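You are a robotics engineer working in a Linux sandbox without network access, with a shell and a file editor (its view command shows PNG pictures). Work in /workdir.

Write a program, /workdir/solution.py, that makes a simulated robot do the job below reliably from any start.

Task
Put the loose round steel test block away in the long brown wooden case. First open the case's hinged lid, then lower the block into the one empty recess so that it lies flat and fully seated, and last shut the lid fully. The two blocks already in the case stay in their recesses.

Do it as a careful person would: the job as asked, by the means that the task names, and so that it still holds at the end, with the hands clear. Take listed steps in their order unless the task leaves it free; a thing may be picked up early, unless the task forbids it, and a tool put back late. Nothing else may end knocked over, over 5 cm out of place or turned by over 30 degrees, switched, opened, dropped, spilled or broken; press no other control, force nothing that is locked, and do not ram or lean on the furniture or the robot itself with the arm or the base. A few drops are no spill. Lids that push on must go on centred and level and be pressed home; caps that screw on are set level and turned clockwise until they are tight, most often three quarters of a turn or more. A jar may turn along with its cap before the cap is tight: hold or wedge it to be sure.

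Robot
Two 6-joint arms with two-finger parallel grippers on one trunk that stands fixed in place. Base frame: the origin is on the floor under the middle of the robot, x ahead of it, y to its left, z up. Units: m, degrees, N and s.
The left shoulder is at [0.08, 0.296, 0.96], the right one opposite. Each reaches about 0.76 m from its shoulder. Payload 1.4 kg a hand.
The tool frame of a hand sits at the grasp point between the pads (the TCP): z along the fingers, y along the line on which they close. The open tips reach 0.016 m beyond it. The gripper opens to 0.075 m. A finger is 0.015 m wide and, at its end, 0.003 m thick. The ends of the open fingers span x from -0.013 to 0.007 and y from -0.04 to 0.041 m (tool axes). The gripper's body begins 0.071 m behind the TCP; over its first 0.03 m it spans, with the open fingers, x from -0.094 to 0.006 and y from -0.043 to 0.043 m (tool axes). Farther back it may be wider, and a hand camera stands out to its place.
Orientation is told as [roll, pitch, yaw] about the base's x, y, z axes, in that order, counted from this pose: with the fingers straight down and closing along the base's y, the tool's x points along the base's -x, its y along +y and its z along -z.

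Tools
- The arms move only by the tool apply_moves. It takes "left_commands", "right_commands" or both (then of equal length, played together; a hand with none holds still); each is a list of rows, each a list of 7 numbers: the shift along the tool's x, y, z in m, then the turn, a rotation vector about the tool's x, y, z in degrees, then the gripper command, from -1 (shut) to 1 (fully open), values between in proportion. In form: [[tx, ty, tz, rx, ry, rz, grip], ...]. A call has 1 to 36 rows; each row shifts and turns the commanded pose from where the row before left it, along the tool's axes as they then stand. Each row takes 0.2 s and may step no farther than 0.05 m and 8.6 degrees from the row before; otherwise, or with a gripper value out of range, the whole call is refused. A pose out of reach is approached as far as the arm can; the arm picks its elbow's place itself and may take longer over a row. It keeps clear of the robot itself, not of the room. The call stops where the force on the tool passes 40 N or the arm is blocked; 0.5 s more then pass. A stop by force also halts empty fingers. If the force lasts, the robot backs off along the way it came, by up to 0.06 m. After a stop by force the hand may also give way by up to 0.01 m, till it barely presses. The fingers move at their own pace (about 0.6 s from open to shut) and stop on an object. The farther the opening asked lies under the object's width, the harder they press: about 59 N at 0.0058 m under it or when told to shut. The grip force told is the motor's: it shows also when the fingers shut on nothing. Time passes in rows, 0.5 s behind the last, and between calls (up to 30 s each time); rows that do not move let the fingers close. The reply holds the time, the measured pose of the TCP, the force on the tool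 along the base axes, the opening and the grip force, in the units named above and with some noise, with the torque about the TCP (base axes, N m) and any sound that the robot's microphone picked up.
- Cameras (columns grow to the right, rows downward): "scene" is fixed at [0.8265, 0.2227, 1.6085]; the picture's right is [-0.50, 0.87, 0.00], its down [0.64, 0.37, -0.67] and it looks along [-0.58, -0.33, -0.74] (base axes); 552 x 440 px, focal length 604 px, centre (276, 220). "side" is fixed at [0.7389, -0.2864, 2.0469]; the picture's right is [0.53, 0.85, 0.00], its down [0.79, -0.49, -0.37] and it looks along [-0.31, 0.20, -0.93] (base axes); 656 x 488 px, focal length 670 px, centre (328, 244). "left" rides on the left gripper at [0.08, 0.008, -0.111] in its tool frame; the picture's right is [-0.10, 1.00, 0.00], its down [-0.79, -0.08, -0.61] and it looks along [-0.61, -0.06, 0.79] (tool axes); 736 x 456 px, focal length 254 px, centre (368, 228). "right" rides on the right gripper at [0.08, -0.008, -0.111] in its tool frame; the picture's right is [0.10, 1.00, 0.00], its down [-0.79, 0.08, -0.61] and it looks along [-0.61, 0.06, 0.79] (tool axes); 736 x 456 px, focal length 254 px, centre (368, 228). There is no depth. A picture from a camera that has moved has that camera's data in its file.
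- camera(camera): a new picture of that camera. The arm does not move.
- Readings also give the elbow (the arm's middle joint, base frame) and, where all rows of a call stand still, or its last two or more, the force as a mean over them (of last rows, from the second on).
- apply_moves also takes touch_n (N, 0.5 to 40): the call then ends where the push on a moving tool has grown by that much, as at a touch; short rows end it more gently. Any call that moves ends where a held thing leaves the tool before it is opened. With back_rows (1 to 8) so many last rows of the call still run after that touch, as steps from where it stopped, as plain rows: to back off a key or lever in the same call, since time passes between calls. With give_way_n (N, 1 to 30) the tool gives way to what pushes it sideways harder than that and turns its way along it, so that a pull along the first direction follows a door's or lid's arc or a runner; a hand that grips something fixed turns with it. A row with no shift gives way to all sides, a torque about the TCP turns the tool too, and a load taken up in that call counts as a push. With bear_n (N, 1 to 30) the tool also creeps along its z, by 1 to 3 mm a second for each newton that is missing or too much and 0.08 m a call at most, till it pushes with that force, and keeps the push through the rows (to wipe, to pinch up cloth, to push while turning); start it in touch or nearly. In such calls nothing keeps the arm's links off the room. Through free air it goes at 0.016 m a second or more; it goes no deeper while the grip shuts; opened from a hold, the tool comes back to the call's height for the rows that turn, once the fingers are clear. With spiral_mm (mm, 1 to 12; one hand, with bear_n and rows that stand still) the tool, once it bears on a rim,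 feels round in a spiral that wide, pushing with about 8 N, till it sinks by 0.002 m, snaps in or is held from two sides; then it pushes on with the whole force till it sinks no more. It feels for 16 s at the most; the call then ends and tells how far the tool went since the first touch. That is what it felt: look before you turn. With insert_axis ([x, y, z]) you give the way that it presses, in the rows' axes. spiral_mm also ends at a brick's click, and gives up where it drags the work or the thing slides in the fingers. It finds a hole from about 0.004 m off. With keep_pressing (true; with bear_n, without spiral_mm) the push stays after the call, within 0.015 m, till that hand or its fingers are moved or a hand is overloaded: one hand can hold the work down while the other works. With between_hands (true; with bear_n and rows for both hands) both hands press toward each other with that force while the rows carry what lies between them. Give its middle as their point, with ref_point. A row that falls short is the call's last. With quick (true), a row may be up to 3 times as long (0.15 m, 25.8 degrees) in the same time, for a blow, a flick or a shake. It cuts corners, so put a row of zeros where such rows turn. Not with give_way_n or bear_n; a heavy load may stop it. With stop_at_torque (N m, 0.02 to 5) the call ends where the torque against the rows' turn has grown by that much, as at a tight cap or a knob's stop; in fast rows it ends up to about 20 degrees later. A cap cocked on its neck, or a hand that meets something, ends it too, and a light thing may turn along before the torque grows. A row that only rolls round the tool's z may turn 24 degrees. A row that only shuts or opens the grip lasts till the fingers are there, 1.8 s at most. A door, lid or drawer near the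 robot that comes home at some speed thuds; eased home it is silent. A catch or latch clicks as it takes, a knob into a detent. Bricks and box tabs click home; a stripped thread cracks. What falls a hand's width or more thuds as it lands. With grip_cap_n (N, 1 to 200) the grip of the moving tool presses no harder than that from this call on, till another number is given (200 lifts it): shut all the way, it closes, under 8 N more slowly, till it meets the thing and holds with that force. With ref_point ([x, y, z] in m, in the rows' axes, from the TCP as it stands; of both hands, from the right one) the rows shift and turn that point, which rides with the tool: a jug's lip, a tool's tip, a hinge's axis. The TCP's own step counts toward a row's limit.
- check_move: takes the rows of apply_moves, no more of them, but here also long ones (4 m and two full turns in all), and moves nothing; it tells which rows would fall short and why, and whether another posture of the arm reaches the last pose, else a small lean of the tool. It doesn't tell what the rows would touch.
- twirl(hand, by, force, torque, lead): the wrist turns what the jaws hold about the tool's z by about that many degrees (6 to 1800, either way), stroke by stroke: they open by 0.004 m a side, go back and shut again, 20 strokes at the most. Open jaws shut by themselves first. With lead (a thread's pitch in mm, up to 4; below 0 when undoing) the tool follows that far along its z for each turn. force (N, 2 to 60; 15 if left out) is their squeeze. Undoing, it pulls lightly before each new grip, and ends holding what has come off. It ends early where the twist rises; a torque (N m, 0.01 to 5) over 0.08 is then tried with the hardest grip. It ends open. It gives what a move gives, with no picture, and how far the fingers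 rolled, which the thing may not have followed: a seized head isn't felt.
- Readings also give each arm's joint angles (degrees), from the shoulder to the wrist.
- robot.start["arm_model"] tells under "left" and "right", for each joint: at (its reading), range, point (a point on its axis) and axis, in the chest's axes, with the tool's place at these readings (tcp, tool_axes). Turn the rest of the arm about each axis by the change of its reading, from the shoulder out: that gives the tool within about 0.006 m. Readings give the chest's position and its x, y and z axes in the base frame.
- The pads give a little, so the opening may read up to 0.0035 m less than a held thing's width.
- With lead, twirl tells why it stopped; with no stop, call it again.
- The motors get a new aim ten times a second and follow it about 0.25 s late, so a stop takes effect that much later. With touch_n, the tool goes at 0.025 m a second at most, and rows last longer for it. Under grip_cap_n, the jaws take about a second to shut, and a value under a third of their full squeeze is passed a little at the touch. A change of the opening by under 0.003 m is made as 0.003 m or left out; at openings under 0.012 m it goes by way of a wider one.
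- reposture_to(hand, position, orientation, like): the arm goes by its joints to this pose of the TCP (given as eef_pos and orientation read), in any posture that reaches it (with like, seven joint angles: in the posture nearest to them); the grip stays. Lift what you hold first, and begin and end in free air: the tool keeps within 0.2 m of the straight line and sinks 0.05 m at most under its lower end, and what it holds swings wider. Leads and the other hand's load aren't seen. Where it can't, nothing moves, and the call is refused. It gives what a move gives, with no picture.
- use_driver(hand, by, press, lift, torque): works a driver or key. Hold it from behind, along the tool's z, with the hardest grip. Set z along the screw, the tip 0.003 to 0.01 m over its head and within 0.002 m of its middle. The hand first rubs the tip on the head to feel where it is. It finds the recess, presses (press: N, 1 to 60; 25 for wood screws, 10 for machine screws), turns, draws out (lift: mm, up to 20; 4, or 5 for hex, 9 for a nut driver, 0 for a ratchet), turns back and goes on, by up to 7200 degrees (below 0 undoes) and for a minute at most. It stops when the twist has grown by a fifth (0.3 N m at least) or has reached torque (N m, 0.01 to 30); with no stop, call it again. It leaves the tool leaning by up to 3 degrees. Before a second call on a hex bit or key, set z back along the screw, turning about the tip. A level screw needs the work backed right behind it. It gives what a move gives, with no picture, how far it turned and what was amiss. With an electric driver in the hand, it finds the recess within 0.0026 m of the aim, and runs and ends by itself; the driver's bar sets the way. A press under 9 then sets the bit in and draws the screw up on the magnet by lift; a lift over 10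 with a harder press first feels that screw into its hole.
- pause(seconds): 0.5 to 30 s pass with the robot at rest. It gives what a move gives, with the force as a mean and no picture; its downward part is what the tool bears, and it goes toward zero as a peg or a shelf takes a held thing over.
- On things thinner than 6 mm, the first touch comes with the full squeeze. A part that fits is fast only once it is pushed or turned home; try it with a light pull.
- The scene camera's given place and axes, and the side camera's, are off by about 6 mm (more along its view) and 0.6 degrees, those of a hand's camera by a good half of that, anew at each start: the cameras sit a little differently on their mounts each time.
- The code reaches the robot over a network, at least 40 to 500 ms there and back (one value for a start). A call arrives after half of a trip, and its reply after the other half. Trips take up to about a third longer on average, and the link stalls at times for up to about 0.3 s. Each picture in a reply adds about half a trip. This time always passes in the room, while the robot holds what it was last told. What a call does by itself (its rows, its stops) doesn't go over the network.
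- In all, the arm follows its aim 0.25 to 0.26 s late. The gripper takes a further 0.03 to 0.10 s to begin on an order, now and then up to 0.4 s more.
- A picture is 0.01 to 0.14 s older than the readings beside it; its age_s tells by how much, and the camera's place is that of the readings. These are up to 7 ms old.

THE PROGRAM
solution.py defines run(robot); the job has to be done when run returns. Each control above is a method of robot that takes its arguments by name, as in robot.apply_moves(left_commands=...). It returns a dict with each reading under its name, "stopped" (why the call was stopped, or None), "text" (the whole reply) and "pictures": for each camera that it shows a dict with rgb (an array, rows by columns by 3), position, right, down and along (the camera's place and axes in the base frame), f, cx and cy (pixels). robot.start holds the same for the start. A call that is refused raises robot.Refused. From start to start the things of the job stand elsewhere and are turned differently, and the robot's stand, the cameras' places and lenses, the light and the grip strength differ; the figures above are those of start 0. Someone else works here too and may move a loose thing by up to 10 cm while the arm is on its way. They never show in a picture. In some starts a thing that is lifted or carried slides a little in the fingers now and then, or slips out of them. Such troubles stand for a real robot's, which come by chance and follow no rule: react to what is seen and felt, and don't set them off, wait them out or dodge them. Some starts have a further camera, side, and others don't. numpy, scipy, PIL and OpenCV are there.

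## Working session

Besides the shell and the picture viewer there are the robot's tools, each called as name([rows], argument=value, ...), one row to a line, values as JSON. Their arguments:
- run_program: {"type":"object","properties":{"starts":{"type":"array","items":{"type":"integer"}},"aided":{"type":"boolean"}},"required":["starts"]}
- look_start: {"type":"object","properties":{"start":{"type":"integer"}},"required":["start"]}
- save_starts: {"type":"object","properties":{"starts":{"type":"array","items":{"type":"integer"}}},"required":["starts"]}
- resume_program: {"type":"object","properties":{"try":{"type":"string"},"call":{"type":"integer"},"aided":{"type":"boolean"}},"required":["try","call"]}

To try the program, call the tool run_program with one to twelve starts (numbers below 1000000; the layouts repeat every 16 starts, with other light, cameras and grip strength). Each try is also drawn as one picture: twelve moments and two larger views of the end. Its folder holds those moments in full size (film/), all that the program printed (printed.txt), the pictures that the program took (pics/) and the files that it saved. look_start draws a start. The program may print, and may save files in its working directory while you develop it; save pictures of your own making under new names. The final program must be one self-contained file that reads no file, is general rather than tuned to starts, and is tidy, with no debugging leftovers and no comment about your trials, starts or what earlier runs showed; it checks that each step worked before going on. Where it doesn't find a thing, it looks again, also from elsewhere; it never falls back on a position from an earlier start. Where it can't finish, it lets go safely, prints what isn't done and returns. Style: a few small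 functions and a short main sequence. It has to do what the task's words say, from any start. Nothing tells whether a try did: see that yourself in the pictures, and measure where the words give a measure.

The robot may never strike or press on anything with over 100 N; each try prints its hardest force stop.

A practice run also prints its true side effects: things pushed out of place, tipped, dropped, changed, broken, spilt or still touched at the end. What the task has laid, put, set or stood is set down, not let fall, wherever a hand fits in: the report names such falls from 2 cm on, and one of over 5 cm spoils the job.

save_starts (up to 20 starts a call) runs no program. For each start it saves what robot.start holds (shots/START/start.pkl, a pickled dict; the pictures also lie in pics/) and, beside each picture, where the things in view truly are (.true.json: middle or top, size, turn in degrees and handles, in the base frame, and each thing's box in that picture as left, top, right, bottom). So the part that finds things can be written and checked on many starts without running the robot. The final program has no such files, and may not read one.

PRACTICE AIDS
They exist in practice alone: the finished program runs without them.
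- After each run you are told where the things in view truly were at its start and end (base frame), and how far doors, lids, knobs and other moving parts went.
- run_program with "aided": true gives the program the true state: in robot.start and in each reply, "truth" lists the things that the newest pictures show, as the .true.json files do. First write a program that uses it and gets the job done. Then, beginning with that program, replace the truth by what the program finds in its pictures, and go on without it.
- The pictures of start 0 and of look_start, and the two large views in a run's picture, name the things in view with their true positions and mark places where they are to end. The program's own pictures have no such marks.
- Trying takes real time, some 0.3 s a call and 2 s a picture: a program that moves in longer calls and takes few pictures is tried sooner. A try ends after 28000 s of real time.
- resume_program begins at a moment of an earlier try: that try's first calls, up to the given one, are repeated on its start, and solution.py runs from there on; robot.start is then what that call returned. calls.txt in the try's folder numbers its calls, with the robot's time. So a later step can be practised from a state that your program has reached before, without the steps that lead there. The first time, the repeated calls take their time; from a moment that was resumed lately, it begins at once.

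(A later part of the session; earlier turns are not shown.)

```bash
cd /workdir/src; cat p[0-3]_*.py
```

```text
"""Open the wooden case, seat the loose test block in it and shut the lid.

Poses are 4x4 matrices; lengths are in metres and angles in degrees. The case's frame
lies on the bench under its middle, with x along the case and y toward the hinge.
"""
from collections import namedtuple
from contextlib import suppress
from functools import partial

import cv2
import numpy as np
from numpy.linalg import inv, norm
from scipy.spatial import ConvexHull
from scipy.spatial.transform import Rotation

BENCH = 0.8
UP = np.array([0.0, 0.0, 1.0])
RANDOM = np.random.default_rng(0)

# The case and the block.
BASE = np.array([[-0.125, -0.048, 0.0], [0.125, 0.048, 0.016]])
LID = np.array([[-0.125, -0.048, 0.016], [0.125, 0.048, 0.0325]])
WALLS = np.array([[-0.122, -0.045, -1.0], [0.122, 0.045, 1.0]])
LABEL = np.array([[-0.06, -0.015, 0.0324], [0.06, 0.015, 0.0325]])
HINGE = np.array([0.0, 0.049, 0.016])
TAB = np.array([0.0, -0.055, 0.022])
TAB_WIDTH, OPEN = 0.03, 105.0
RESTS = (0.0, 7.0, 74.0, 78.0, 82.0, 86.0, 90.0, OPEN)  # shut, propped on a block, held by friction, at the stop
RECESSES = np.array([[0.0, 0.0, 0.007], [-0.075, 0.0, 0.007], [0.075, 0.0, 0.007]])
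RADIUS, FACE, THICK = 0.032, 0.0315, 0.012

# Boxes round the hardness tester (from its lever's pivot) and round the robot's trunk.
LEVER = np.linspace([0.0, -0.03, 0.9], [-0.065, -0.03, 1.012], 6)
TESTER = [([-0.178, 0, 0.8], [0.36, 0.23, 0.95]), ([0.07, 0, 0.8], [0.36, 0.23, 1.5]),
          ([-0.13, -0.01, 1.24], [0.36, 0.23, 1.5]), ([-0.16, 0.017, 0.9], [0.04, 0.213, 1.012]),
          ([-0.163, 0.103, 1.0], [-0.139, 0.127, 1.085]), ([-0.1, 0.077, 1.0], [-0.024, 0.153, 1.3]),
          ([-0.2, -0.66, 0.0], [1.0, 1.0, BENCH]), *zip(LEVER - 0.014, LEVER + 0.014)]
TRUNK = [([-0.1, -0.45, 0.0], [0.145, 0.45, 0.89]), ([-0.08, -0.04, 0.8], [0.0, 0.04, 2.0])]
PARKED = ([-0.25, -0.09, -0.14], [0.14, 0.09, 0.4])

# The hand.
SPAN, RELEASE = 0.075, 0.072
PAD, TIP = np.array([-0.001, 0.0, 0.009]), np.array([0.0, 0.0, 0.015])
FINGERTIP = np.array([[-0.013, 0, 0.005], [-0.008, 0, 0.016], [0.007, 0, 0.016], [0.007, 0, 0.002]])
DOWN = np.diag([-1.0, 1.0, -1.0])
FINGER = [(0.0143, -0.004, 0.003), (-0.0035, -0.022, 0.006), (-0.046, -0.07, 0.027), (-0.06, -0.094, 0.027)]
PALM = np.array([[-0.094, -0.045, -0.11], [0.01, 0.045, -0.05]])
PLAY = np.array([0.16, 0.78, 0.42, 0.38, 0.27, 0.25])  # half the dead band that friction gives each joint

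VANTAGES = np.array([[0.33, 0.03, 1.03], [0.33, -0.2, 1.03]])
HOVER, LIFT, NEAR = 0.06, 0.04, 0.018
ROOMY, SURE = 0.4, 10.0

# How far a pose may be off, along and about the base's axes, before and after a first close look.
ROUGH = np.array([0.012, 0.012, 0.006, 2.5, 2.5, 3.5])
FINE = np.array([0.004, 0.004, 0.004, 1.2, 1.2, 1.2])


class Trouble(Exception):
    """A step cannot be done as things stand."""


# ---------------------------------------------------------------- geometry

def unit(v):
    return v / norm(v, axis=-1, keepdims=True)


def dot(a, b):
    return np.sum(a * b, axis=-1)


def vector(*parts):
    return np.stack(np.broadcast_arrays(*parts), -1).astype(float)


def grid(*axes):
    return vector(*np.ix_(*axes)).reshape(-1, len(axes))


def spin(rotvec):
    flat = Rotation.from_rotvec(np.reshape(rotvec, (-1, 3)), degrees=True).as_matrix()
    return flat.reshape(np.shape(rotvec) + (3,))


def rotvec(T):
    return Rotation.from_matrix(T[:3, :3]).as_rotvec(degrees=True)


def turn(x=0.0, y=0.0, z=0.0):
    return spin(vector(0, 0, z)) @ spin(vector(0, y, 0)) @ spin(vector(x, 0, 0))


def frame(R=np.eye(3), at=np.zeros(3), anchor=np.zeros(3)):
    """The pose with axes R whose own point `anchor` lies at `at`."""
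    origin = at - np.einsum('...ij,...j', R, anchor)
    T = np.tile(np.eye(4), origin.shape[:-1] + (1, 1)) if origin.ndim > 1 else np.eye(4)
    T[..., :3, :3], T[..., :3, 3] = R, origin
    return T


def apply(T, points):
    points = np.asarray(points, float)
    moved = np.atleast_2d(points) @ np.swapaxes(T[..., :3, :3], -1, -2) + T[..., None, :3, 3]
    return moved[..., 0, :] if points.ndim == 1 else moved


def on_bench(x, y, yaw=0.0, height=BENCH):
    return frame(turn(z=yaw), vector(x, y, height))


def lid_frame(angle):
    return frame(turn(x=-np.asarray(angle)), HINGE, HINGE)


ABOUT = on_bench(0, 0, 180, 0)
ON_TAB = grid(np.linspace(-0.012, 0.012, 5), [-0.05, -0.054, -0.058], [0.022])
ON_HINGES = grid([-0.081, -0.069, 0.069, 0.081], [0.05], [0.016])


def box_distance(T, box, points):
    low, high = np.asarray(box)
    beyond = np.abs(apply(inv(T), points) - (low + high) / 2) - (high - low) / 2
    return norm(np.maximum(beyond, 0), axis=-1) + np.minimum(beyond.max(-1), 0)


# ---------------------------------------------------------------- the arms

class Chain:
    """Closed-form kinematics and the outer shape of one arm."""

    def __init__(self, start, side):
        model, used = start['arm_model'][side], [0, 1, 3, 4, 5, 6]
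        chest = frame(np.array(start['chest axes']).T, np.array(start['chest position']))
        self.at = np.array(model['at'])[used]
        self.low, self.high = np.array(model['range'])[used].T
        self.point = P = apply(chest, np.array(model['point'])[used])
        self.axis = A = unit(np.array(model['axis'])[used] @ chest[:3, :3].T)
        self.rest = chest @ frame(spin(rotvec(np.array(model['tool_axes']).T)), np.array(model['tcp']))
        wrist, ahead = P[5] + A[5] * dot(P[4] - P[5], A[5]), np.cross(A[1], UP)
        self.wrist = apply(inv(self.rest), wrist)
        self.shoulder = dot(P[1] - P[0], ahead)
        self.upper, self.fore = norm(P[2] - P[1]), norm(P[3] - P[2])
        self.neck = np.array([A[4], np.cross(A[4], A[1])]) @ (P[3] - wrist) * np.sign(A[4] @ ahead)
        self.sign = np.sign([A[0][2], 1, 1, 1, A[4] @ ahead, -A[5] @ self.rest[:3, 2]])
        self.zero = self.posture(self.rest)[0]

    def posture(self, T):
        """Raw joint angles for tool poses T, and points along the arm."""
        wrist, x, z = apply(T, self.wrist), T[..., :3, 0], T[..., :3, 2]
        ahead = unit((wrist - self.point[0]) * [1, 1, 0])
        across = np.cross(UP, ahead)
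        roll = unit(np.cross(z, across))
        knuckle = wrist + self.neck[0] * roll + self.neck[1] * np.cross(roll, across)
        shoulder = np.r_[self.point[0, :2], self.point[1, 2]] + self.shoulder * ahead

        def dip(v):
            return np.arctan2(-v[..., 2], dot(v, ahead))

        span = norm(knuckle - shoulder, axis=-1)
        bend = (span ** 2 + self.upper ** 2 - self.fore ** 2) / (2 * span * self.upper)
        lift = dip(knuckle - shoulder) - np.arccos(np.clip(bend, -1, 1))
        elbow = shoulder + self.upper * (np.cos(lift)[..., None] * ahead - np.sin(lift)[..., None] * UP)
        fore = dip(knuckle - elbow)
        raw = vector(np.arctan2(ahead[..., 1], ahead[..., 0]), lift, fore - lift, dip(roll) - fore,
                     np.arcsin(np.clip(dot(z, across), -1, 1)),
                     np.arctan2(dot(np.cross(roll, x), z), -dot(roll, x)))
        points = [*np.linspace(elbow, knuckle, 6), knuckle + 0.05 * roll, wrist + 0.04 * roll, wrist + 0.07 * roll]
        return np.degrees(raw), np.stack(points, -2)

    def joints(self, T):
        q = self.at + self.sign * (self.posture(T)[0] - self.zero)
        middle = (self.low + self.high) / 2
        return middle + (q - middle + 180) % 360 - 180

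    def pose(self, q):
        T = np.eye(4)
        for axis, point, angle in zip(self.axis, self.point, (q - self.at).T):
            T = T @ frame(spin(np.multiply.outer(angle, axis)), point, point)
        return T @ self.rest

    def balls(self, T, opening):
        """Centres and radii of balls that fill the hand and forearm."""
        finger = [(0.003, -0.004, 0.001), (-0.02, -0.004, 0.001), (0, -0.014, 0.006), (-0.028, -0.014, 0.006),
                  (-0.004, -0.029, 0.01), (-0.04, -0.029, 0.01)] + [(x, -0.049, 0.015) for x in (-0.009, -0.044, -0.079)]
        hand = [(x, side * (opening / 2 + r), z, r) for x, z, r in finger for side in (-1, 1)]
        hand += [(x, y, -0.072, 0.017) for x, y in grid([-0.009, -0.044, -0.079], [-0.03, 0, 0.03])]
        hand += [(-0.044, 0, z, 0.031) for z in (-0.11, -0.14, -0.17)]
        hand = np.array(hand + [(0.085, 0, -0.116, 0.02), (0.05, 0, -0.112, 0.012), (0.015, 0, -0.11, 0.012)])
        arm = self.posture(T)[1]
        return np.concatenate([apply(T, hand[:, :3]), arm], -2), np.r_[hand[:, 3], np.full(arm.shape[-2], 0.038)]

    def ease(self, T, boxes, opening=SPAN, passing=False):
        """How freely poses T can be taken: 0 at a contact or a joint's limit, 1 with room to spare."""
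        centres, radii = self.balls(T, opening)
        pad = apply(T, PAD)[..., None, :]
        if passing:
            centres, radii = np.concatenate([centres, pad + ring(0.024, -0.003, 6)], -2), np.r_[radii, [0.012] * 6]
        wanted = np.clip(0.15 * norm(centres - pad, axis=-1), 0.025 * passing, 0.025)
        q = self.joints(T)
        bend = np.abs(self.posture(T)[0][..., 2])
        ease = np.minimum(np.minimum(q - self.low, self.high - q).min(-1) / 8, (bend - 12) / 25)
        for place, box in boxes:
            ease = np.minimum(ease, ((box_distance(place, box, centres) - radii) / wanted).min(-1))
        return ease

# ---------------------------------------------------------------- finding things

View = namedtuple('View', 'rgb pose focal centre')


def view_of(picture):
    axes = np.array([picture['right'], picture['down'], picture['along']]).T
    return View(np.float32(picture['rgb']), frame(axes, np.array(picture['position'])), picture['f'],
                np.array([picture['cx'], picture['cy']]) - 0.5)


def project(view, points):
    local = apply(inv(view.pose), points)
    return view.focal * local[..., :2] / np.maximum(local[..., 2:], 1e-3) + view.centre


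def sample(image, pixels):
    """The image's values at the pixels; NaN outside it."""
    flat = np.float32(np.clip(pixels, -9, 9999)).reshape(-1, pixels.shape[-2], 2)
    values = cv2.remap(np.float32(image), flat, None, cv2.INTER_LINEAR, borderValue=(np.nan,) * 4)
    return values.reshape(pixels.shape[:-1] + image.shape[2:])


def colours(view, blur=0.8):
    return cv2.GaussianBlur(view.rgb, (0, 0), blur) + 4


def wooden(view):
    """Where the picture shows brown within the robot's reach."""
    red, green, blue = colours(view).transpose(2, 0, 1)
    rows, columns = np.indices(red.shape)
    eye, rays = view.pose[:3, 3], vector(columns - view.centre[0], rows - view.centre[1], view.focal) @ view.pose[:3, :3].T
    reach = norm(eye[:2] + rays[..., :2] * (BENCH + 0.08 - eye[2]) / np.minimum(rays[..., 2:], -1), axis=-1)
    return np.uint8((reach < 0.95) & (red - green > 0.06 * red) & (green - blue > np.maximum(0.15 * green, 0.4 * (red - green))))


def average(values):
    return np.nan_to_num(values).mean(-1)


def ring(radius, height, count):
    return apply(frame(turn(z=np.arange(count) * 360 / count)), [radius, 0, height])


def rater(views, images, probes, judge):
    """Rates places (x, y, yaw) by what `judge` makes of each image's values at the probes."""
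    def rate(places):
        points = apply(on_bench(*np.transpose(places)), probes)
        return np.array([judge(sample(image, project(view, points))) for view, image in zip(views, images)])
    return rate


def search(rate, places, steps):
    """The x, y and yaw that rate best, and their rating in the picture that shows them best."""
    around = np.unique(grid(*[[-1, 0, 1]] * 3) * steps, axis=0)
    for shrink in (2, 3, 5, 8, 15, 15):
        scores = np.hstack([rate(some) for some in np.array_split(places, len(places) // 4000 + 1)])
        order = np.argsort(scores.sum(0))[-8:]
        best, places = places[order[-1]], (places[order, None] + around / shrink).reshape(-1, 3)
    return best, scores[:, order[-1]].max()


def contrast(values):
    """Mean difference between the first and second half of the probes, taken in pairs."""
    first, second = np.split(values, 2, -1)
    return average(first - second)


def find_tester(fixed, moving):
    """The tester's frame, from the edges of the bench and the tester's black parts."""
    front, right = grid([-0.19], np.linspace(-0.62, -0.02, 21), [0]), grid(np.linspace(-0.16, 0.2, 10), [-0.65], [0])
    pairs = [np.stack([edge + inward, edge - inward], 1) for edge, inward in ((front, [0.014, 0, 0]), (right, [0, 0.014, 0]))]
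    for black, gap in [(LEVER[-1], 0.024)] * 2 + [([-0.062, 0.115, 1.08], 0.035), ([-0.151, 0.115, 1.05], 0.02)]:
        pairs.append(black + np.stack([ring(gap, -BENCH, 6), ring(0.005, -BENCH, 6)], 1))
    probes = np.concatenate(pairs).transpose(1, 0, 2).reshape(-1, 3)
    on_edge = np.tile(np.arange(len(probes) // 2) < len(front) + len(right), 2)

    def judge(values):
        return contrast(np.clip(np.where(on_edge, values - 0.5, values - 0.25) / 0.3, 0, 1))

    places = grid(np.arange(0.4, 1.0, 0.02), np.arange(0.0, 0.6, 0.02), np.arange(-60, 61, 3))
    for views in (fixed + moving, fixed):
        reds = [colours(view, 1.5)[..., 0] for view in views]
        place, score = search(rater(views, [red / np.percentile(red, 85) for red in reds], probes, judge), places, [0.02, 0.02, 2])
        places = place + grid(*[np.arange(-3, 4)] * 3) * [0.008, 0.008, 1]
    return on_bench(*place, height=0), score


def wood_overlap(view, wood, angle, places):
    """How well the wood of the case, drawn at each place, covers the wood in the picture."""
    cases, lid = on_bench(*places.T), lid_frame(angle)
    parts = [(grid(*BASE.T), 1), *((recess + ring(RADIUS, THICK, 10), 0) for recess in RECESSES),
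             (apply(lid, grid(*LID.T)), 1), (apply(lid, grid(*LABEL.T)), 0)]
    corners = [np.int32(np.clip(project(view, apply(cases, points)), -999, 1999) * 16) for points, _ in parts]
    label_shows = apply(inv(cases @ lid), view.pose[:3, 3])[:, 2] > LID[1, 2]
    scores = []
    for i in range(len(places)):
        drawn = np.zeros_like(wood)
        for pixels, (_, shade) in zip(corners, parts if label_shows[i] else parts[:-1]):
            cv2.fillConvexPoly(drawn, cv2.convexHull(pixels[i]), shade, shift=4)
        scores.append(2 * cv2.countNonZero(drawn & wood) - cv2.countNonZero(drawn))
    return np.array(scores) / max(wood.sum(), 2000)


def find_case(views):
    """The case's frame, its lid's angle, the rating, and the views shifted so that each shows the case just there."""
    places = grid(np.arange(0.25, 0.85, 0.025), np.arange(-0.45, 0.45, 0.025), np.arange(0, 360, 20))
    woods = [wooden(view) for view in views]
    near_wood = rater(views, woods, ring(0.04, 0.02, 8), average)(places).sum(0)
    places, found = places[np.argsort(near_wood)[-1200:]], []
    for angle in (0.0, 82.0, OPEN):
        rates = [partial(wood_overlap, view, wood, angle) for view, wood in zip(views, woods)]
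        place, _ = search(lambda some: [rate(some) for rate in rates], places, [0.025, 0.025, 20])
        own, scores = zip(*(search(lambda some: [rate(some)], place[None], [0.025, 0.025, 6]) for rate in rates))
        found.append((sum(scores), angle, on_bench(*place), own, scores))
    _, angle, case, own, scores = max(found, key=lambda item: item[0])
    views = [view._replace(pose=case @ inv(on_bench(*place)) @ view.pose) if score > 0.3 else view
             for view, place, score in zip(views, own, scores)]
    return case, angle, max(scores), views


def brass(view, case, probes):
    red, green, blue = colours(view).transpose(2, 0, 1)
    return average(sample(np.clip((green - blue - np.abs(red - green)) / green, 0, 0.3), project(view, apply(case, probes))))


def right_way_round(views, case):
    """How much better the brass of the shut case's tab and hinges fits this frame than the opposite one."""
    probes = np.r_[ON_TAB, ON_HINGES]
    return sum(brass(view, case, probes) - brass(view, case @ ABOUT, probes) for view in views)


def roundness(values):
    """High where the probes of `find_block` lie round a disc's rim, unless a black ring, like the magnifier's, surrounds it."""
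    face, within, rim, without, collar, beyond, before, after = np.moveaxis(values.reshape(len(values), 8, -1, 3), 1, 0)
    edge = np.ptp([within, rim, without], axis=0).max(-1) - np.abs(before - after).max(-1)
    black = ((np.minimum(face, beyond) - collar)[..., 1] > 0.3) & (collar[..., 0] - collar[..., 2] < 0.22)
    red, green, _ = np.moveaxis(face - beyond, -1, 0)
    apart = np.clip((np.abs(red - green) + 0.15 * np.abs(green)) / 0.06, 0, 1)
    wood = face[..., 0] - face[..., 2] > 0.35
    return average(np.clip((edge - 0.02) / 0.06, 0, 1) * ~black) * (1 - average(black)) * np.sqrt(average(apart * (1 - 0.7 * wood)))


def find_block(views, feet, doubt):
    """The block's frame and its rating, among the given places of its foot, less the doubt about each."""
    rings = [ring(radius, THICK, 24) for radius in (0.024, 0.029, FACE, 0.034, 0.04, 0.05)]
    probes = np.concatenate(rings + [rings[2] @ turn(z=by) for by in (-4.5, 4.5)])
    rate = rater(views, [np.log(colours(view, 0.7)) for view in views], probes, roundness)
    scores = np.hstack([rate(some) for some in np.array_split(np.insert(feet, 2, 0, axis=1), 30)])
    scores = scores.max(0) + 0.15 * (np.median(scores, 0) - scores.max(0)) - doubt
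    return frame(at=feet[scores.argmax()]), scores.max()


def find_recess(views, case):
    """The recess that looks least like holding a block."""
    nearby = grid(*[np.linspace(-0.006, 0.006, 7)] * 2, [0])
    return min(RECESSES, key=lambda recess: find_block(views, apply(case, recess + nearby), 0)[1])

# ---------------------------------------------------------------- fitting outlines

def rounded(box, bevel):
    directions = unit(np.delete(grid(*[[-1, 0, 1]] * 3), 13, 0))
    return (grid(*(box + [[bevel], [-bevel]]).T)[:, None] + bevel * directions).reshape(-1, 3)


def finger_parts(opening, sections, margin=0.0):
    """Both fingers between the given cross-sections (z, front edge's x, thickness)."""
    return [np.concatenate([grid([front - margin, 0.006 + margin], [-margin, thick + margin], [z + margin])
                            for z, front, thick in sections]) * [1, side, 1] + [0, side * opening / 2, 0]
            for side in (-1, 1)]


def outline(eye, parts, screens, marks=()):
    """Place, direction and outward normal of points on the outline of convex parts, and of marks, unless hidden."""
    cones, edges = [], list(marks)
    for corners in [*parts, *screens]:
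        hull = ConvexHull(np.r_[[eye], corners])
        sides = (hull.simplices == 0).any(1)
        cones.append(hull.equations[sides])
        ends = hull.points[np.sort(hull.simplices[sides])[:, 1:]] if len(cones) <= len(parts) else []
        for (a, b), plane in zip(ends, cones[-1]):
            count = round(norm(unit(a - eye) - unit(b - eye)) / 0.012)
            edges += [(a + (b - a) * (i + 0.5) / count, unit(b - a), plane[:3]) for i in range(count)]
    edges = np.reshape(edges, (-1, 3, 3))
    for planes in cones:
        edges = edges[(edges[:, 0] @ planes[:, :3].T + planes[:, 3]).max(1) > -1e-6]
    return edges


def case_outline(angle, eye, screens):
    lid = lid_frame(angle)
    edges = outline(eye, [rounded(BASE, 0.0025), apply(lid, rounded(LID, 0.0025))], screens)
    if apply(inv(lid), eye)[2] > LID[1, 2] + 0.03:
        edges = np.r_[edges, outline(eye, [apply(lid, grid(*LABEL.T))], screens) * [[1], [1], [-1]]]
    return edges


def block_outline(eye, screens):
    out = ring(1, 0, 96)
    return outline(eye, [], screens, np.stack([FACE * out + THICK * UP, np.cross(UP, out), out], 1))


def woodiness(view):
    red, green, blue = colours(view).transpose(2, 0, 1)
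    return np.minimum(red - green, green - blue + 15) / 8


def edge_strength(image, pixels, normals):
    step = np.nan_to_num(sample(image, pixels - normals) - sample(image, pixels + normals))
    return step if image.ndim == 2 else norm(step, axis=-1)


def pixel_outline(view, shape, T, screens):
    """Points of the shape's outline that the picture shows: in its own frame, as pixels, and their normals there."""
    edges = shape(apply(inv(T), view.pose[:3, 3]), [apply(inv(T), part) for part in screens])
    pixels, along, out = (project(view, apply(T, edges[:, 0] + 1e-3 * d)) for d in (0, edges[:, 1], edges[:, 2]))
    normals = unit(along - pixels + 1e-9)[:, ::-1] * [1, -1]
    normals *= np.sign(dot(normals, out - pixels))[:, None]
    seen = ((pixels > 3) & (pixels < np.array(view.rgb.shape[1::-1]) - 4)).all(1)
    return edges[seen, 0], pixels[seen], normals[seen]


def nudged(view, T, change):
    """T shifted, and turned about a point near the fingertips."""
    pivot = apply(view.pose, [0, 0, 0.14])
    return frame(spin(change[..., 3:]), pivot + change[..., :3], pivot) @ T


def snap(view, image, shape, guess, slack, screens, change, reach):
    """Draws the outline of the nudged guess onto the nearest edges; returns the pose and the share found."""
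    for width in [*np.geomspace(reach, 3, 5), 3]:
        points, pixels, normals = pixel_outline(view, shape, nudged(view, guess, change), screens)
        if len(points) < 20:
            return guess, 0.0
        steps = np.arange(-width, width + 0.1, 0.5)
        strength = edge_strength(image, pixels[:, None] + steps[:, None] * normals[:, None], normals[:, None])
        best = (strength * np.exp(-2 * (steps / width) ** 2)).argmax(1)[:, None]
        peak = np.take_along_axis(strength, best, 1)
        crest = np.maximum(strength - 0.6 * peak, 1e-9) * (np.abs(steps - steps[best]) <= 2)
        found = dot(pixels, normals) + crest @ steps / crest.sum(1)
        for _ in range(3):
            poses = nudged(view, guess, change + np.eye(7, 6, -1) * slack / 100)
            now, *nearby = dot(project(view, apply(poses, points)), normals)
            J = (nearby - now) * 100
            weight = (peak[:, 0] > 0.7) / (1 + (5 * (found - now) / width) ** 2) ** 2 / (0.5 * width) ** 2
            change = change + slack * np.linalg.solve(J * weight @ J.T + np.eye(6), J * weight @ (found - now) - change / slack)
    share = np.mean(np.clip(peak[:, 0] - 0.3, 0, 1) * (np.abs(found - now) < 1.3))
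    return nudged(view, guess, change), share - 0.03 * max(norm(change / slack) - 3, 0) ** 2


def fit(view, image, shape, guess, slack, screens=()):
    """Moves a shape from the guessed pose till its outline lies on the image's edges.

    `slack` says how far the guess may be off along and about each axis. Returns the pose and the share of the outline found."""
    points, pixels, normals = pixel_outline(view, shape, guess, screens)
    if len(points) < 20:
        return guess, 0.0
    some, reach = slice(0, None, len(points) // 70 + 1), max(2, np.ptp(pixels, axis=0).max() / 60)
    across, starts = np.linspace(-2.8, 2.8, 29), []
    for others in RANDOM.normal(0, 1.1, (80, 4, 1)):
        changes = grid(across, across, *others)
        pixels = project(view, apply(nudged(view, guess, changes * slack), points[some]))
        support = np.clip(edge_strength(image, pixels, reach * normals[some]), -2, 3).mean(1) - 0.01 * dot(changes, changes)
        starts.append((support.max(), changes[support.argmax()] * slack))
    starts.sort(key=lambda start: start[0])
    ends = [snap(view, image, shape, guess, slack, screens, change, 4 * reach) for _, change in starts[-10:]]
    return max(ends, key=lambda end: end[1])
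```

```bash
cd /workdir/src; cat p[4-6]_*.py
```

```text
class Arm(Chain):
    """One arm and its camera. Poses are true ones: what the camera shows corrects the motors' readings."""

    def __init__(self, robot, side):
        super().__init__(robot.start, side)
        self.robot, self.side, self.grip, self.mishaps = robot, side, 1.0, 0
        self.note(robot.start)
        self.way = np.zeros(6)
        self.forget()
        view = view_of(robot.start['pictures'][side])
        self.lens, self.lens_errors = inv(self.read) @ view.pose, []
        self.calibrate(view)
        self.home = frame(DOWN, np.r_[self.point[0, :2] + [0.14, 0], 0.99])

    def note(self, reply):
        self.read = frame(turn(*reply[self.side + '_orientation']) @ DOWN, np.array(reply[self.side + '_eef_pos']))
        self.width = reply[self.side + '_grip_width']

    def forget(self):
        self.aim, self.shift, self.twist = self.read, np.zeros(3), np.eye(3)

    def tool(self):
        return frame(self.twist @ self.read[:3, :3], self.read[:3, 3] + self.shift)

    def joints_for(self, T):
        return self.joints(frame(self.twist.T @ T[..., :3, :3], T[..., :3, 3] - self.shift))

    def send(self, rows, **options):
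        for first in range(0, len(rows), 36):
            reply = self.robot.apply_moves(**{self.side + '_commands': rows[first:first + 36]}, **options)
            self.note(reply)
            if reply['stopped']:
                self.aim = self.read
                self.mishaps += 'left the tool' not in reply['stopped']
                raise Trouble(reply['stopped'])
            if 'out of reach' in reply['text']:
                self.aim = self.read if np.any(rows[0][:6]) else frame(self.read[:3, :3], self.aim[:3, 3])
                return

    def sag(self):
        """How far the joints hang behind their aim, beyond their dead band."""
        return np.clip(self.joints(self.aim) - self.joints(self.read) - PLAY * self.way, -5, 5)

    def drive(self, goals, stride, sag=None):
        """Runs the joints through the goals, allowing for their sag and for the dead band wherever one turns round."""
        q, sag, aims = self.joints(self.read), self.sag() if sag is None else sag, []
        for goal in goals:
            moves = np.abs(goal - q) > 0.08
            self.way = np.where(moves, np.sign(goal - q), self.way)
            before, q = q, np.where(moves, goal, q)
            aims += [before + sag + PLAY * self.way, q + sag + PLAY * self.way]
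        rows = []
        for aim in self.pose(np.clip(aims, self.low + 0.5, self.high - 0.5)):
            step = inv(self.aim) @ aim
            count = int(np.ceil(max(norm(step[:3, 3]) / stride, norm(rotvec(step)) / 7) - 0.01))
            for i in range(count):
                part = rotvec(step) / count
                rows.append([*map(float, np.r_[spin(-i * part) @ step[:3, 3] / count, part]), self.grip])
            self.aim = aim if count else self.aim
        self.send(rows)

    def move(self, goal, within=0.0015):
        """A short straight move, repeated till the readings show the goal; an empty hand does not insist at a touch."""
        free, insist = self.sag(), 5 if self.holds_block() else 0.6
        for _ in range(4):
            step = inv(self.tool()) @ goal
            if norm(apply(step, PAD) - PAD) < within and norm(rotvec(step)) < 1.5:
                break
            shares = np.linspace(0, 1, int(norm(step[:3, 3]) / 0.02) + 2)[1:, None]
            way = self.tool() @ frame(spin(shares * rotvec(step)), shares * step[:3, 3])
            self.drive(self.joints_for(way), 0.012, np.clip(self.sag(), free - insist, free + insist))

    def check_at(self, goal, within):
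        if norm(apply(self.tool(), PAD) - apply(goal, PAD)) > within:
            self.mishaps += 1
            raise Trouble(f'the {self.side} hand did not get there')

    def sweep(self, goal):
        """A move that is straight in the joints."""
        q = self.joints(self.read)
        self.drive(np.linspace(q, goal, int(np.abs(goal - q).max() / 4) + 2)[1:], 0.035)

    def open(self, opening, force=200):
        self.grip = 2 * opening / SPAN - 1
        self.send([[0, 0, 0, 0, 0, 0, self.grip]], grip_cap_n=force)

    def holds_block(self):
        return self.grip < 0 and abs(self.width - 2 * RADIUS) < 0.006

    def calibrate(self, view):
        """Measures how the camera sits on its mount from where the fingertips show."""
        view = view._replace(pose=self.lens)
        tips, rest = finger_parts(self.width, FINGER[:2]), finger_parts(self.width, FINGER[1:], 0.0003)
        darkness = -np.log(colours(view)[..., 0]) / 0.15
        T, share = fit(view, darkness, lambda eye, _: outline(eye, tips, rest), np.eye(4), np.repeat([0.005, 0.3], 3))
        if share > 0.85:
            self.lens_errors.append(apply(T, PAD) - PAD)

    def look(self):
        view = view_of(self.robot.camera(camera=self.side)['pictures'][self.side])
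        if self.grip > 0 and len(self.lens_errors) < 5:
            self.calibrate(view)
        error = np.median(self.lens_errors, 0) if self.lens_errors else np.zeros(3)
        return view._replace(pose=self.tool() @ frame(at=-error) @ self.lens)

    def screens(self):
        """What hides things from the hand's camera."""
        parts = [*finger_parts(self.width, FINGER[:2], 0.002), *finger_parts(self.width, FINGER[1:], 0.002), grid(*PALM.T)]
        block = apply(self.tool(), PAD) + np.r_[ring(0.035, -0.013, 16), ring(0.035, 0.006, 16)]
        return [apply(self.tool(), part) for part in parts] + [block] * self.holds_block()

    def correct(self, known, seen):
        """Corrects the readings so that a thing seen at one pose comes to lie at its known pose."""
        tool = known @ inv(seen) @ self.tool()
        self.shift, self.twist = tool[:3, 3] - self.read[:3, 3], tool[:3, :3] @ self.read[:3, :3].T

# ---------------------------------------------------------------- planning

def plan_route(arm, goal, boxes):
    """Poses from here to the goal and their ease: the joints' straight way, bowed by random trials."""
    line = arm.pose(np.linspace(arm.joints(arm.tool()), arm.joints(goal), 25))
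    waves = np.sin(np.pi * np.outer(np.linspace(0, 1, 25), [1, 2, 3])) / [1, 2, 3]
    bow = np.zeros((1, 3, 3))
    for size in np.geomspace(0.1, 0.005, 16):
        bows = np.r_[bow, bow + RANDOM.normal(0, size, (24, 3, 3))]
        routes = frame(at=waves @ bows) @ line
        ease = arm.ease(routes, boxes, passing=True)
        best = (np.exp(-4 * ease).mean(1) + 0.3 * norm(bows, axis=(1, 2))).argmin()
        bow = bows[best, None]
    return routes[best], ease[best]


def pinch(angle, gap, flip, tilt, skew):
    """Poses in the case's frame that hold the lid's tab by its ends, or stand `gap` off; and how well they hold it.

    The tab turns between the very tips of the fingers, whose corners have to clear the lid's front."""
    lid, attack = lid_frame(angle), np.radians(tilt + angle)
    R = spin(np.expand_dims(skew, -1) * lid[..., :3, 1]) @ turn(x=tilt) @ turn(z=90 + flip) @ DOWN
    inward = np.einsum('...ij,...i', R, lid[..., :3, 1])
    out = np.minimum(TAB[1], LID[0, 1] - 0.001 - (inward @ (FINGERTIP - TIP).T).max(-1))
    stagger = TAB_WIDTH / 2 * np.sin(np.radians(np.abs(skew)))
    at = apply(lid, vector(0, out, TAB[2] - stagger * np.cos(attack))[..., None, :])[..., 0, :]
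    hold = np.minimum(2 - np.abs(stagger * np.sin(attack)) / 0.004, (out + 0.064) / 0.004)
    near = np.minimum(gap, NEAR)
    return frame(R, at + vector(0, -0.6 * near, near), TIP + vector(0, 0, gap - near)), np.where(gap > 0, 2, hold)


def plan_swing(bench, arm, end):
    """The roomiest stations (arguments of `pinch`) for swinging the lid to that angle, with their cost and ease."""
    case, boxes = bench.case, bench.boxes(arm)
    angles, gaps = np.pad(np.linspace(bench.angle, end, 12), 2, 'edge'), np.r_[HOVER, NEAR, np.zeros(12), NEAR, HOVER]
    styles = grid([0, 180], np.arange(-90, 91, 5), np.arange(-30, 31, 6))
    T, hold = pinch(angles, gaps, *styles.T[..., None])
    ease = np.minimum(hold, arm.ease(case @ T, boxes + [(case, BASE), (case @ lid_frame(angles), LID)], 0.045))
    twist = np.interp(styles[:, 1:2] + angles, [0, 50, 140, 155, 185], [0.2, 0, 0, 0.06, 0.5]) + np.abs(styles) @ [[1e-4], [0], [1 / 150]]
    costs = np.exp(np.where(gaps == HOVER, 1, 0) - 3 * ease) + 1000 * (ease < 0.1) + twist * (gaps == 0)
    change = np.abs(styles[:, None] - styles)
    jumps = change ** 2 @ [0, 2e-4, 6e-4] + 1e6 * (change > [0, 15, 6]).any(-1)
    total, routes = costs[:, 0], np.arange(len(styles))[:, None]
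    for cost in costs.T[1:]:
        before = (total + jumps).argmin(1)
        total, routes = (total + jumps).min(1) + cost, np.c_[routes[before], np.arange(len(styles))]
    route = routes[total.argmin()]
    return total.min() + 2 * arm.mishaps, np.c_[angles, gaps, styles[route]], ease[route, np.arange(len(route))].min()


def arc(stations):
    """Poses that carry the tab through the stations: to just short of the open lid's stop, or slowly right home."""
    angles = stations[:, 0]
    if angles[-1]:
        steps = np.r_[angles[0] + 4:90:4.5, 90:100]
    else:
        steps = np.r_[angles[0] - 4:14:-4.5, min(angles[0], 14):4:-1, 4:-4:-0.4]
    return pinch(steps, *(np.interp(steps, np.sort(angles), column[np.argsort(angles)]) for column in stations.T[1:]))[0]


def raised(T, height):
    return frame(at=height * UP) @ T


def best_grasps(bench, arm, feet, angle):
    """For each tilt of the hand and each place where the block may stand: the roomiest grasp and its ease."""
    tilts, headings = np.array([0, 10, 20, 30, 35, 40, 45, 50])[:, None, None], np.arange(0, 360, 10)
    height = 0.0015 + 0.01 * np.sin(np.radians(tilts + 45))
    T = frame(turn(y=-tilts, z=headings) @ DOWN, feet[:, None] + height[..., None] * UP, PAD)
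    boxes = bench.boxes(arm, angle)
    tips = apply(inv(bench.case) @ T, PAD + grid([-0.007, 0.007], [-0.039, 0.039], [0]))
    gaps = [norm((tips - recess)[..., :2], axis=-1) - RADIUS for recess in bench.taken()]
    gap = np.min([np.abs(box_distance(np.eye(4), WALLS, tips)) - 0.003, *gaps], axis=(0, -1))
    sight = np.linspace(apply(raised(T, LIFT), arm.lens[:3, 3]), apply(T, PAD), 12)
    in_sight = box_distance(bench.case @ lid_frame(angle), LID, sight).min(0) / 0.02 - 0.5
    ease = np.min([arm.ease(T, boxes, 0.07), arm.ease(raised(T, LIFT), boxes), 0.2 + gap / 0.008, in_sight], axis=0)
    best = ease.argmax(2)[..., None]
    return np.take_along_axis(T, best[..., None, None], 2)[:, :, 0], np.minimum(ease.max(2), 1) - tilts[..., 0] / 500


Carry = namedtuple('Carry', 'ease arm pick place goal')


def plan_carries(bench, foot, goals, angle):
    """For each goal, the roomiest way to carry the block there from `foot`, level, with the lid at that angle."""
    options = []
    for arm in bench.arms:
        for T, ease in zip(*best_grasps(bench, arm, np.r_[[foot], goals], angle)):
            options.append([Carry(min(ease[0], ease[i]) - 0.1 * arm.mishaps, arm, T[0], T[i], goal) for i, goal in enumerate(goals, 1)])
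    return [max(ways, key=lambda way: way.ease) for ways in zip(*options)]


def plan_carry(bench, angle):
    """The block's next trip, with the lid at that angle: into the recess, or to a free spot from which that is easier."""
    foot, recess = bench.block[:3, 3], apply(bench.case, bench.recess)
    ways = plan_carries(bench, foot, [recess], OPEN) if angle else []
    if not ways or ways[0].ease < 0.5:
        spots = bench.spots(0.04, 0.06)
        spots = spots[(box_distance(bench.case, BASE, spots) > 0.07) & (norm(spots - foot, axis=1) > 0.04)]
        spots = spots[np.argsort(norm(spots - foot, axis=1))[:48:2]]
        for there, onward in zip(plan_carries(bench, foot, spots, angle), plan_carries(bench, recess, spots, OPEN)):
            ways.append(there._replace(ease=min(there.ease, onward.ease) - 0.1 - 0.5 * norm(there.goal - foot)))
    return max(ways, key=lambda way: way.ease)


# ---------------------------------------------------------------- the job

class Bench:
    """The robot's arms and what is known of the things in front of them."""

    def __init__(self, robot):
        self.robot, self.arms = robot, [Arm(robot, side) for side in ('right', 'left')]
        self.tester = self.case = self.angle = self.block = None
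        self.rear = np.zeros(3)  # toward the hinge; the longer, the surer
        self.recess, self.seen_inside = RECESSES[0], False
        self.seated, self.tries, self.misses = False, 0, []

    def boxes(self, arm, angle=None):
        """What the arm has to keep off; with the lid's angle, the case too."""
        boxes = [(self.tester, box) for box in TESTER] + [(np.eye(4), box) for box in TRUNK]
        boxes += [(frame(at=other.home[:3, 3]), PARKED) for other in self.arms if other is not arm]
        return boxes if angle is None else boxes + [(self.case, BASE), (self.case @ lid_frame(angle), LID)]

    def try_other_side(self):
        if not self.seen_inside:
            self.rear = -SURE * self.case[:3, 1]

    def taken(self):
        return RECESSES[(RECESSES != self.recess).any(1)]

    def at_other_block(self, feet):
        return norm(feet[..., None, :] - apply(self.case, self.taken()), axis=-1).min(-1) < 0.035

    def spots(self, step, margin):
        """Places on the free part of the bench, at least `margin` from its edges and the tester."""
        return apply(self.tester, grid(np.arange(margin - 0.19, 0.25, step), np.arange(margin - 0.65, -margin, step), [BENCH]))


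def travel(bench, arm, goal):
    """Takes the hand to the goal by a free way."""
    route, ease = plan_route(arm, goal, bench.boxes(arm, bench.angle))
    if ease.min() < min(ease[0], ease[-1], ROOMY) - 0.25:
        arm.mishaps += 1
        raise Trouble(f'no free way for the {arm.side} arm')
    arm.drive(arm.joints_for(route[1:]), 0.03)
    arm.check_at(goal, 0.04)


def set_down(arm):
    """Lowers the block till it sinks no more, and lets go."""
    start, heights = arm.tool(), [np.inf] * 4 + [0.0]
    while heights[-5] - heights[-1] > 0.004:
        arm.drive(arm.joints_for(raised(start, heights[-1] - 0.005)[None]), 0.003)
        heights.append((arm.tool() - start)[2, 3])
    arm.open(RELEASE)


def withdraw(bench):
    """Lets go, lifts the hands clear and parks them."""
    for arm in bench.arms:
        if arm.holds_block():
            set_down(arm)
        if arm.grip < 0:
            arm.open(0.05)
        if norm((arm.read - arm.home)[:3, 3]) > 0.06:
            arm.move(raised(arm.tool(), np.clip(BENCH + 0.08 - arm.tool()[2, 3], 0.025, HOVER)), within=0.009)
            arm.drive(arm.joints_for(plan_route(arm, arm.home, bench.boxes(arm, bench.angle))[0][1:]), 0.03)
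        arm.forget()


def draw_in(arm):
    """Parks an arm before the bench is known: first toward its shoulder, then round."""
    now, home = arm.joints(arm.read), arm.joints(arm.home)
    arm.sweep(np.r_[now[0], home[1:5], now[5]])
    arm.sweep(home)


def look_from(bench, place):
    goal = frame(turn(y=-20) @ DOWN, place)
    arm = max(bench.arms, key=lambda arm: arm.ease(goal, bench.boxes(arm)))
    travel(bench, arm, goal)
    view = arm.look()
    withdraw(bench)
    return view


def locate(bench, views):
    """Finds the case and the loose block in the views; returns the poorer of their ratings."""
    case, angle, case_score, views = find_case(views)
    if case_score < 0.4:
        return 0.0
    bench.rear = case[:3, 1] * (SURE if angle else case[:3, 1] @ bench.rear + right_way_round(views, case))
    bench.case = case = case if case[:3, 1] @ bench.rear > 0 else case @ ABOUT
    case_score = min(case_score + 0.15, 0.6 + norm(bench.rear))
    if bench.angle is None or abs(bench.angle - angle) > 16:
        bench.angle = angle
    if angle == OPEN and not bench.seen_inside:
        bench.recess, bench.seen_inside = find_recess(views, case), True
    if bench.seated:
        return case_score
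    feet = bench.spots(0.002, 0.005)
    in_case = box_distance(case, BASE, feet) < 0.01
    feet[in_case] += bench.recess * UP
    doubt = 1.0 * (bench.at_other_block(feet) if bench.tries else in_case)
    for miss in bench.misses:
        doubt += 0.08 * (norm(feet - miss, axis=1) < 0.02)
    block, block_score = find_block(views, feet, doubt)
    if block_score > (0.62 if bench.angle and not bench.tries else 0.45):
        bench.block = block
    elif bench.misses:
        bench.block = None
    return min(case_score, block_score)


def survey(bench):
    """Looks over the bench with the fixed cameras, and with the hands' cameras where a doubt is left."""
    names = [name for name in bench.robot.start['pictures'] if name not in ('left', 'right')]
    views = [view_of(bench.robot.camera(camera=name)['pictures'][name]) for name in names]
    if bench.tester is None:
        bench.tester, score = find_tester(views, [arm.look() for arm in bench.arms])
    score = locate(bench, views)
    for place in VANTAGES:
        if score < 0.72:
            views.append(look_from(bench, place))
            score = locate(bench, views)
    if score == 0:
        raise Trouble('the case is not to be seen')


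def sight_case(bench, arm, slack, lid_near=None):
    """Corrects the arm by the case's outline in its camera; given a rough angle, it also tells where the lid rests."""
    view, fits = arm.look(), []
    for angle in [bench.angle] if lid_near is None else [rest for rest in RESTS if abs(rest - lid_near) < 60]:
        seen, share = fit(view, woodiness(view), partial(case_outline, angle), bench.case, slack, arm.screens())
        fits.append((share + 0.06 * (angle in (0, OPEN)), angle, seen))
    share, angle, seen = max(fits, key=lambda item: item[0])
    if share < 0.55:
        raise Trouble('the case does not show as expected')
    bench.angle = angle
    arm.correct(bench.case, seen)
    return view._replace(pose=bench.case @ inv(seen) @ view.pose)


def sight_block(view, arm, guess, slack, least):
    seen, share = fit(view, np.log(colours(view)) / 0.1, block_outline, guess, slack, arm.screens())
    if share < least:
        raise Trouble('the block does not show as expected')
    return seen


def inspect(bench, arm):
    """Measures where the block lies in the case, and whether it is seated."""
    view, recess = sight_case(bench, arm, ROUGH), apply(bench.case, bench.recess)
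    eye = view.pose[:3, 3] - THICK * UP
    foot = apply(sight_block(view, arm, bench.block, 1.5 * FINE, 0.5), THICK * UP) - THICK * UP
    if foot[2] < bench.block[2, 3] + 0.004:
        foot = eye + (foot - eye) * (bench.block[2, 3] - eye[2]) / (foot - eye)[2]
    if bench.at_other_block(foot):
        raise Trouble('that is one of the blocks that stay')
    bench.block, bench.seated = frame(at=foot), norm(foot - recess) < min(0.003 + 0.001 * bench.tries, 0.008)
    note('seated', bench.seated, (foot - recess) @ bench.case[:3, :3] * 1000); neighbours(bench, arm, view)


def swing_lid(bench, end):
    """Pinches the lid's tab by its ends, carries it round to that angle and looks where the lid has come to rest."""
    _, stations, ease, arm = min(((*plan_swing(bench, arm, end), arm) for arm in bench.arms), key=lambda plan: plan[0])
    if ease < -0.2:
        bench.try_other_side()
        raise Trouble("no arm can work the lid's tab")
    arm.open(0.05)
    travel(bench, arm, bench.case @ pinch(*stations[0])[0])
    view = sight_case(bench, arm, ROUGH, bench.angle)
    if abs(bench.angle - stations[0, 0]) > 2:
        raise Trouble('the lid does not stand as expected')
    arm.move(bench.case @ pinch(*stations[1])[0], within=0.001)
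    free_sag = arm.sag()
    for _ in range(2):
        sight_case(bench, arm, FINE)
        arm.move(bench.case @ pinch(*stations[2])[0], within=0.001)
    arm.open(0, force=14)
    if abs(arm.width - TAB_WIDTH) > 0.005:
        if brass(view, bench.case, ON_TAB) < 0.15:
            bench.try_other_side()
        raise Trouble("the fingers missed the lid's tab")
    try:
        arm.drive(arm.joints_for(bench.case @ arc(stations[2:-2])), 0.012, free_sag)
    finally:
        arm.open(0.045)
        _, behind, above = apply(inv(bench.case) @ arm.tool(), TIP) - HINGE
        sight_case(bench, arm, FINE, np.degrees(np.arctan2(above, -behind))); note('lid', bench.angle)
    for station in stations[-2:]:
        arm.move(bench.case @ pinch(*station)[0], within=0.01)
    bench.misses.clear()
    if bench.angle and not end:
        bench.seated = False


def pick_up(bench, arm, grasp):
    """Closes in on the block by sight, grips it by its rim and lifts it; a block that is seated is left as it is."""
    arm.open(SPAN)
    travel(bench, arm, raised(grasp, HOVER))
    guess = bench.block
    bench.misses.append(guess[:3, 3])
    if box_distance(bench.case, BASE, guess[:3, 3]) < RADIUS:
        inspect(bench, arm)
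        if bench.seated:
            return
        grasp = bench.block @ inv(guess) @ grasp
        arm.move(raised(grasp, 0.025))
        sight_case(bench, arm, FINE)
    else:
        arm.correct(guess, sight_block(arm.look(), arm, guess, ROUGH, max(0.9 - 0.1 * len(bench.misses), 0.6)))
        arm.move(raised(grasp, 0.025))
        arm.correct(guess, sight_block(arm.look(), arm, guess, FINE, 0.6))
    arm.move(grasp)
    arm.check_at(grasp, 0.005)
    arm.open(0)
    if not arm.holds_block():
        raise Trouble('the fingers missed the block')
    bench.misses.clear()
    arm.move(raised(grasp, LIFT), within=0.01)


def carry_block(bench, way):
    """Carries the block as planned; one that is put into the recess is checked there."""
    arm, to_recess = way.arm, box_distance(bench.case, BASE, way.goal) < 0
    pick_up(bench, arm, way.pick)
    if bench.seated:
        return
    bench.tries += to_recess
    try:
        travel(bench, arm, raised(way.place, LIFT))
        for height, slack in ((0.018, ROUGH), (0.003, FINE), (0.002, FINE)) if to_recess else ():
            sight_case(bench, arm, slack)
            arm.move(raised(way.place, height), within=0.001)
    except Trouble:
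        if arm.holds_block():
            travel(bench, arm, raised(way.pick, LIFT))
        raise
    if to_recess:
        arm.open(RELEASE)
    else:
        set_down(arm)
    arm.move(raised(way.place, HOVER), within=0.02)
    bench.block = frame(at=way.goal)
    if to_recess:
        inspect(bench, arm)


def advance(bench):
    """Takes the next step that the state of the case and the block calls for."""
    if bench.seated:
        return swing_lid(bench, 0)
    if 0 < bench.angle < OPEN:
        return swing_lid(bench, OPEN)
    if bench.block is None:  # the lid may be hiding it
        return swing_lid(bench, 0 if bench.angle else OPEN)
    way = plan_carry(bench, OPEN)
    if way.ease < 0.15 and box_distance(bench.case, BASE, bench.block[:3, 3]) > RADIUS:
        clear_of_lid = plan_carry(bench, 0)
        if clear_of_lid.ease > way.ease + 0.1:
            return swing_lid(bench, 0) if bench.angle else carry_block(bench, clear_of_lid)
    if not bench.angle:
        return swing_lid(bench, OPEN)
    if way.ease < -0.1:
        raise Trouble('no arm can take the block')
    return carry_block(bench, way)


def run(robot):
    bench = Bench(robot)
    for arm in bench.arms:
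        draw_in(arm)
    for _ in range(18):
        try:
            withdraw(bench)
            survey(bench)
            if bench.seated and not bench.angle:
                return
            advance(bench)
        except (Trouble, robot.Refused) as trouble:
            print('Trying again:', trouble); note('TROUBLE', trouble)
    with suppress(Trouble, robot.Refused):
        withdraw(bench)
    print('Not done:', 'the lid is not shut' if bench.seated else 'the block is not seated in its recess, with the lid shut on it')
```

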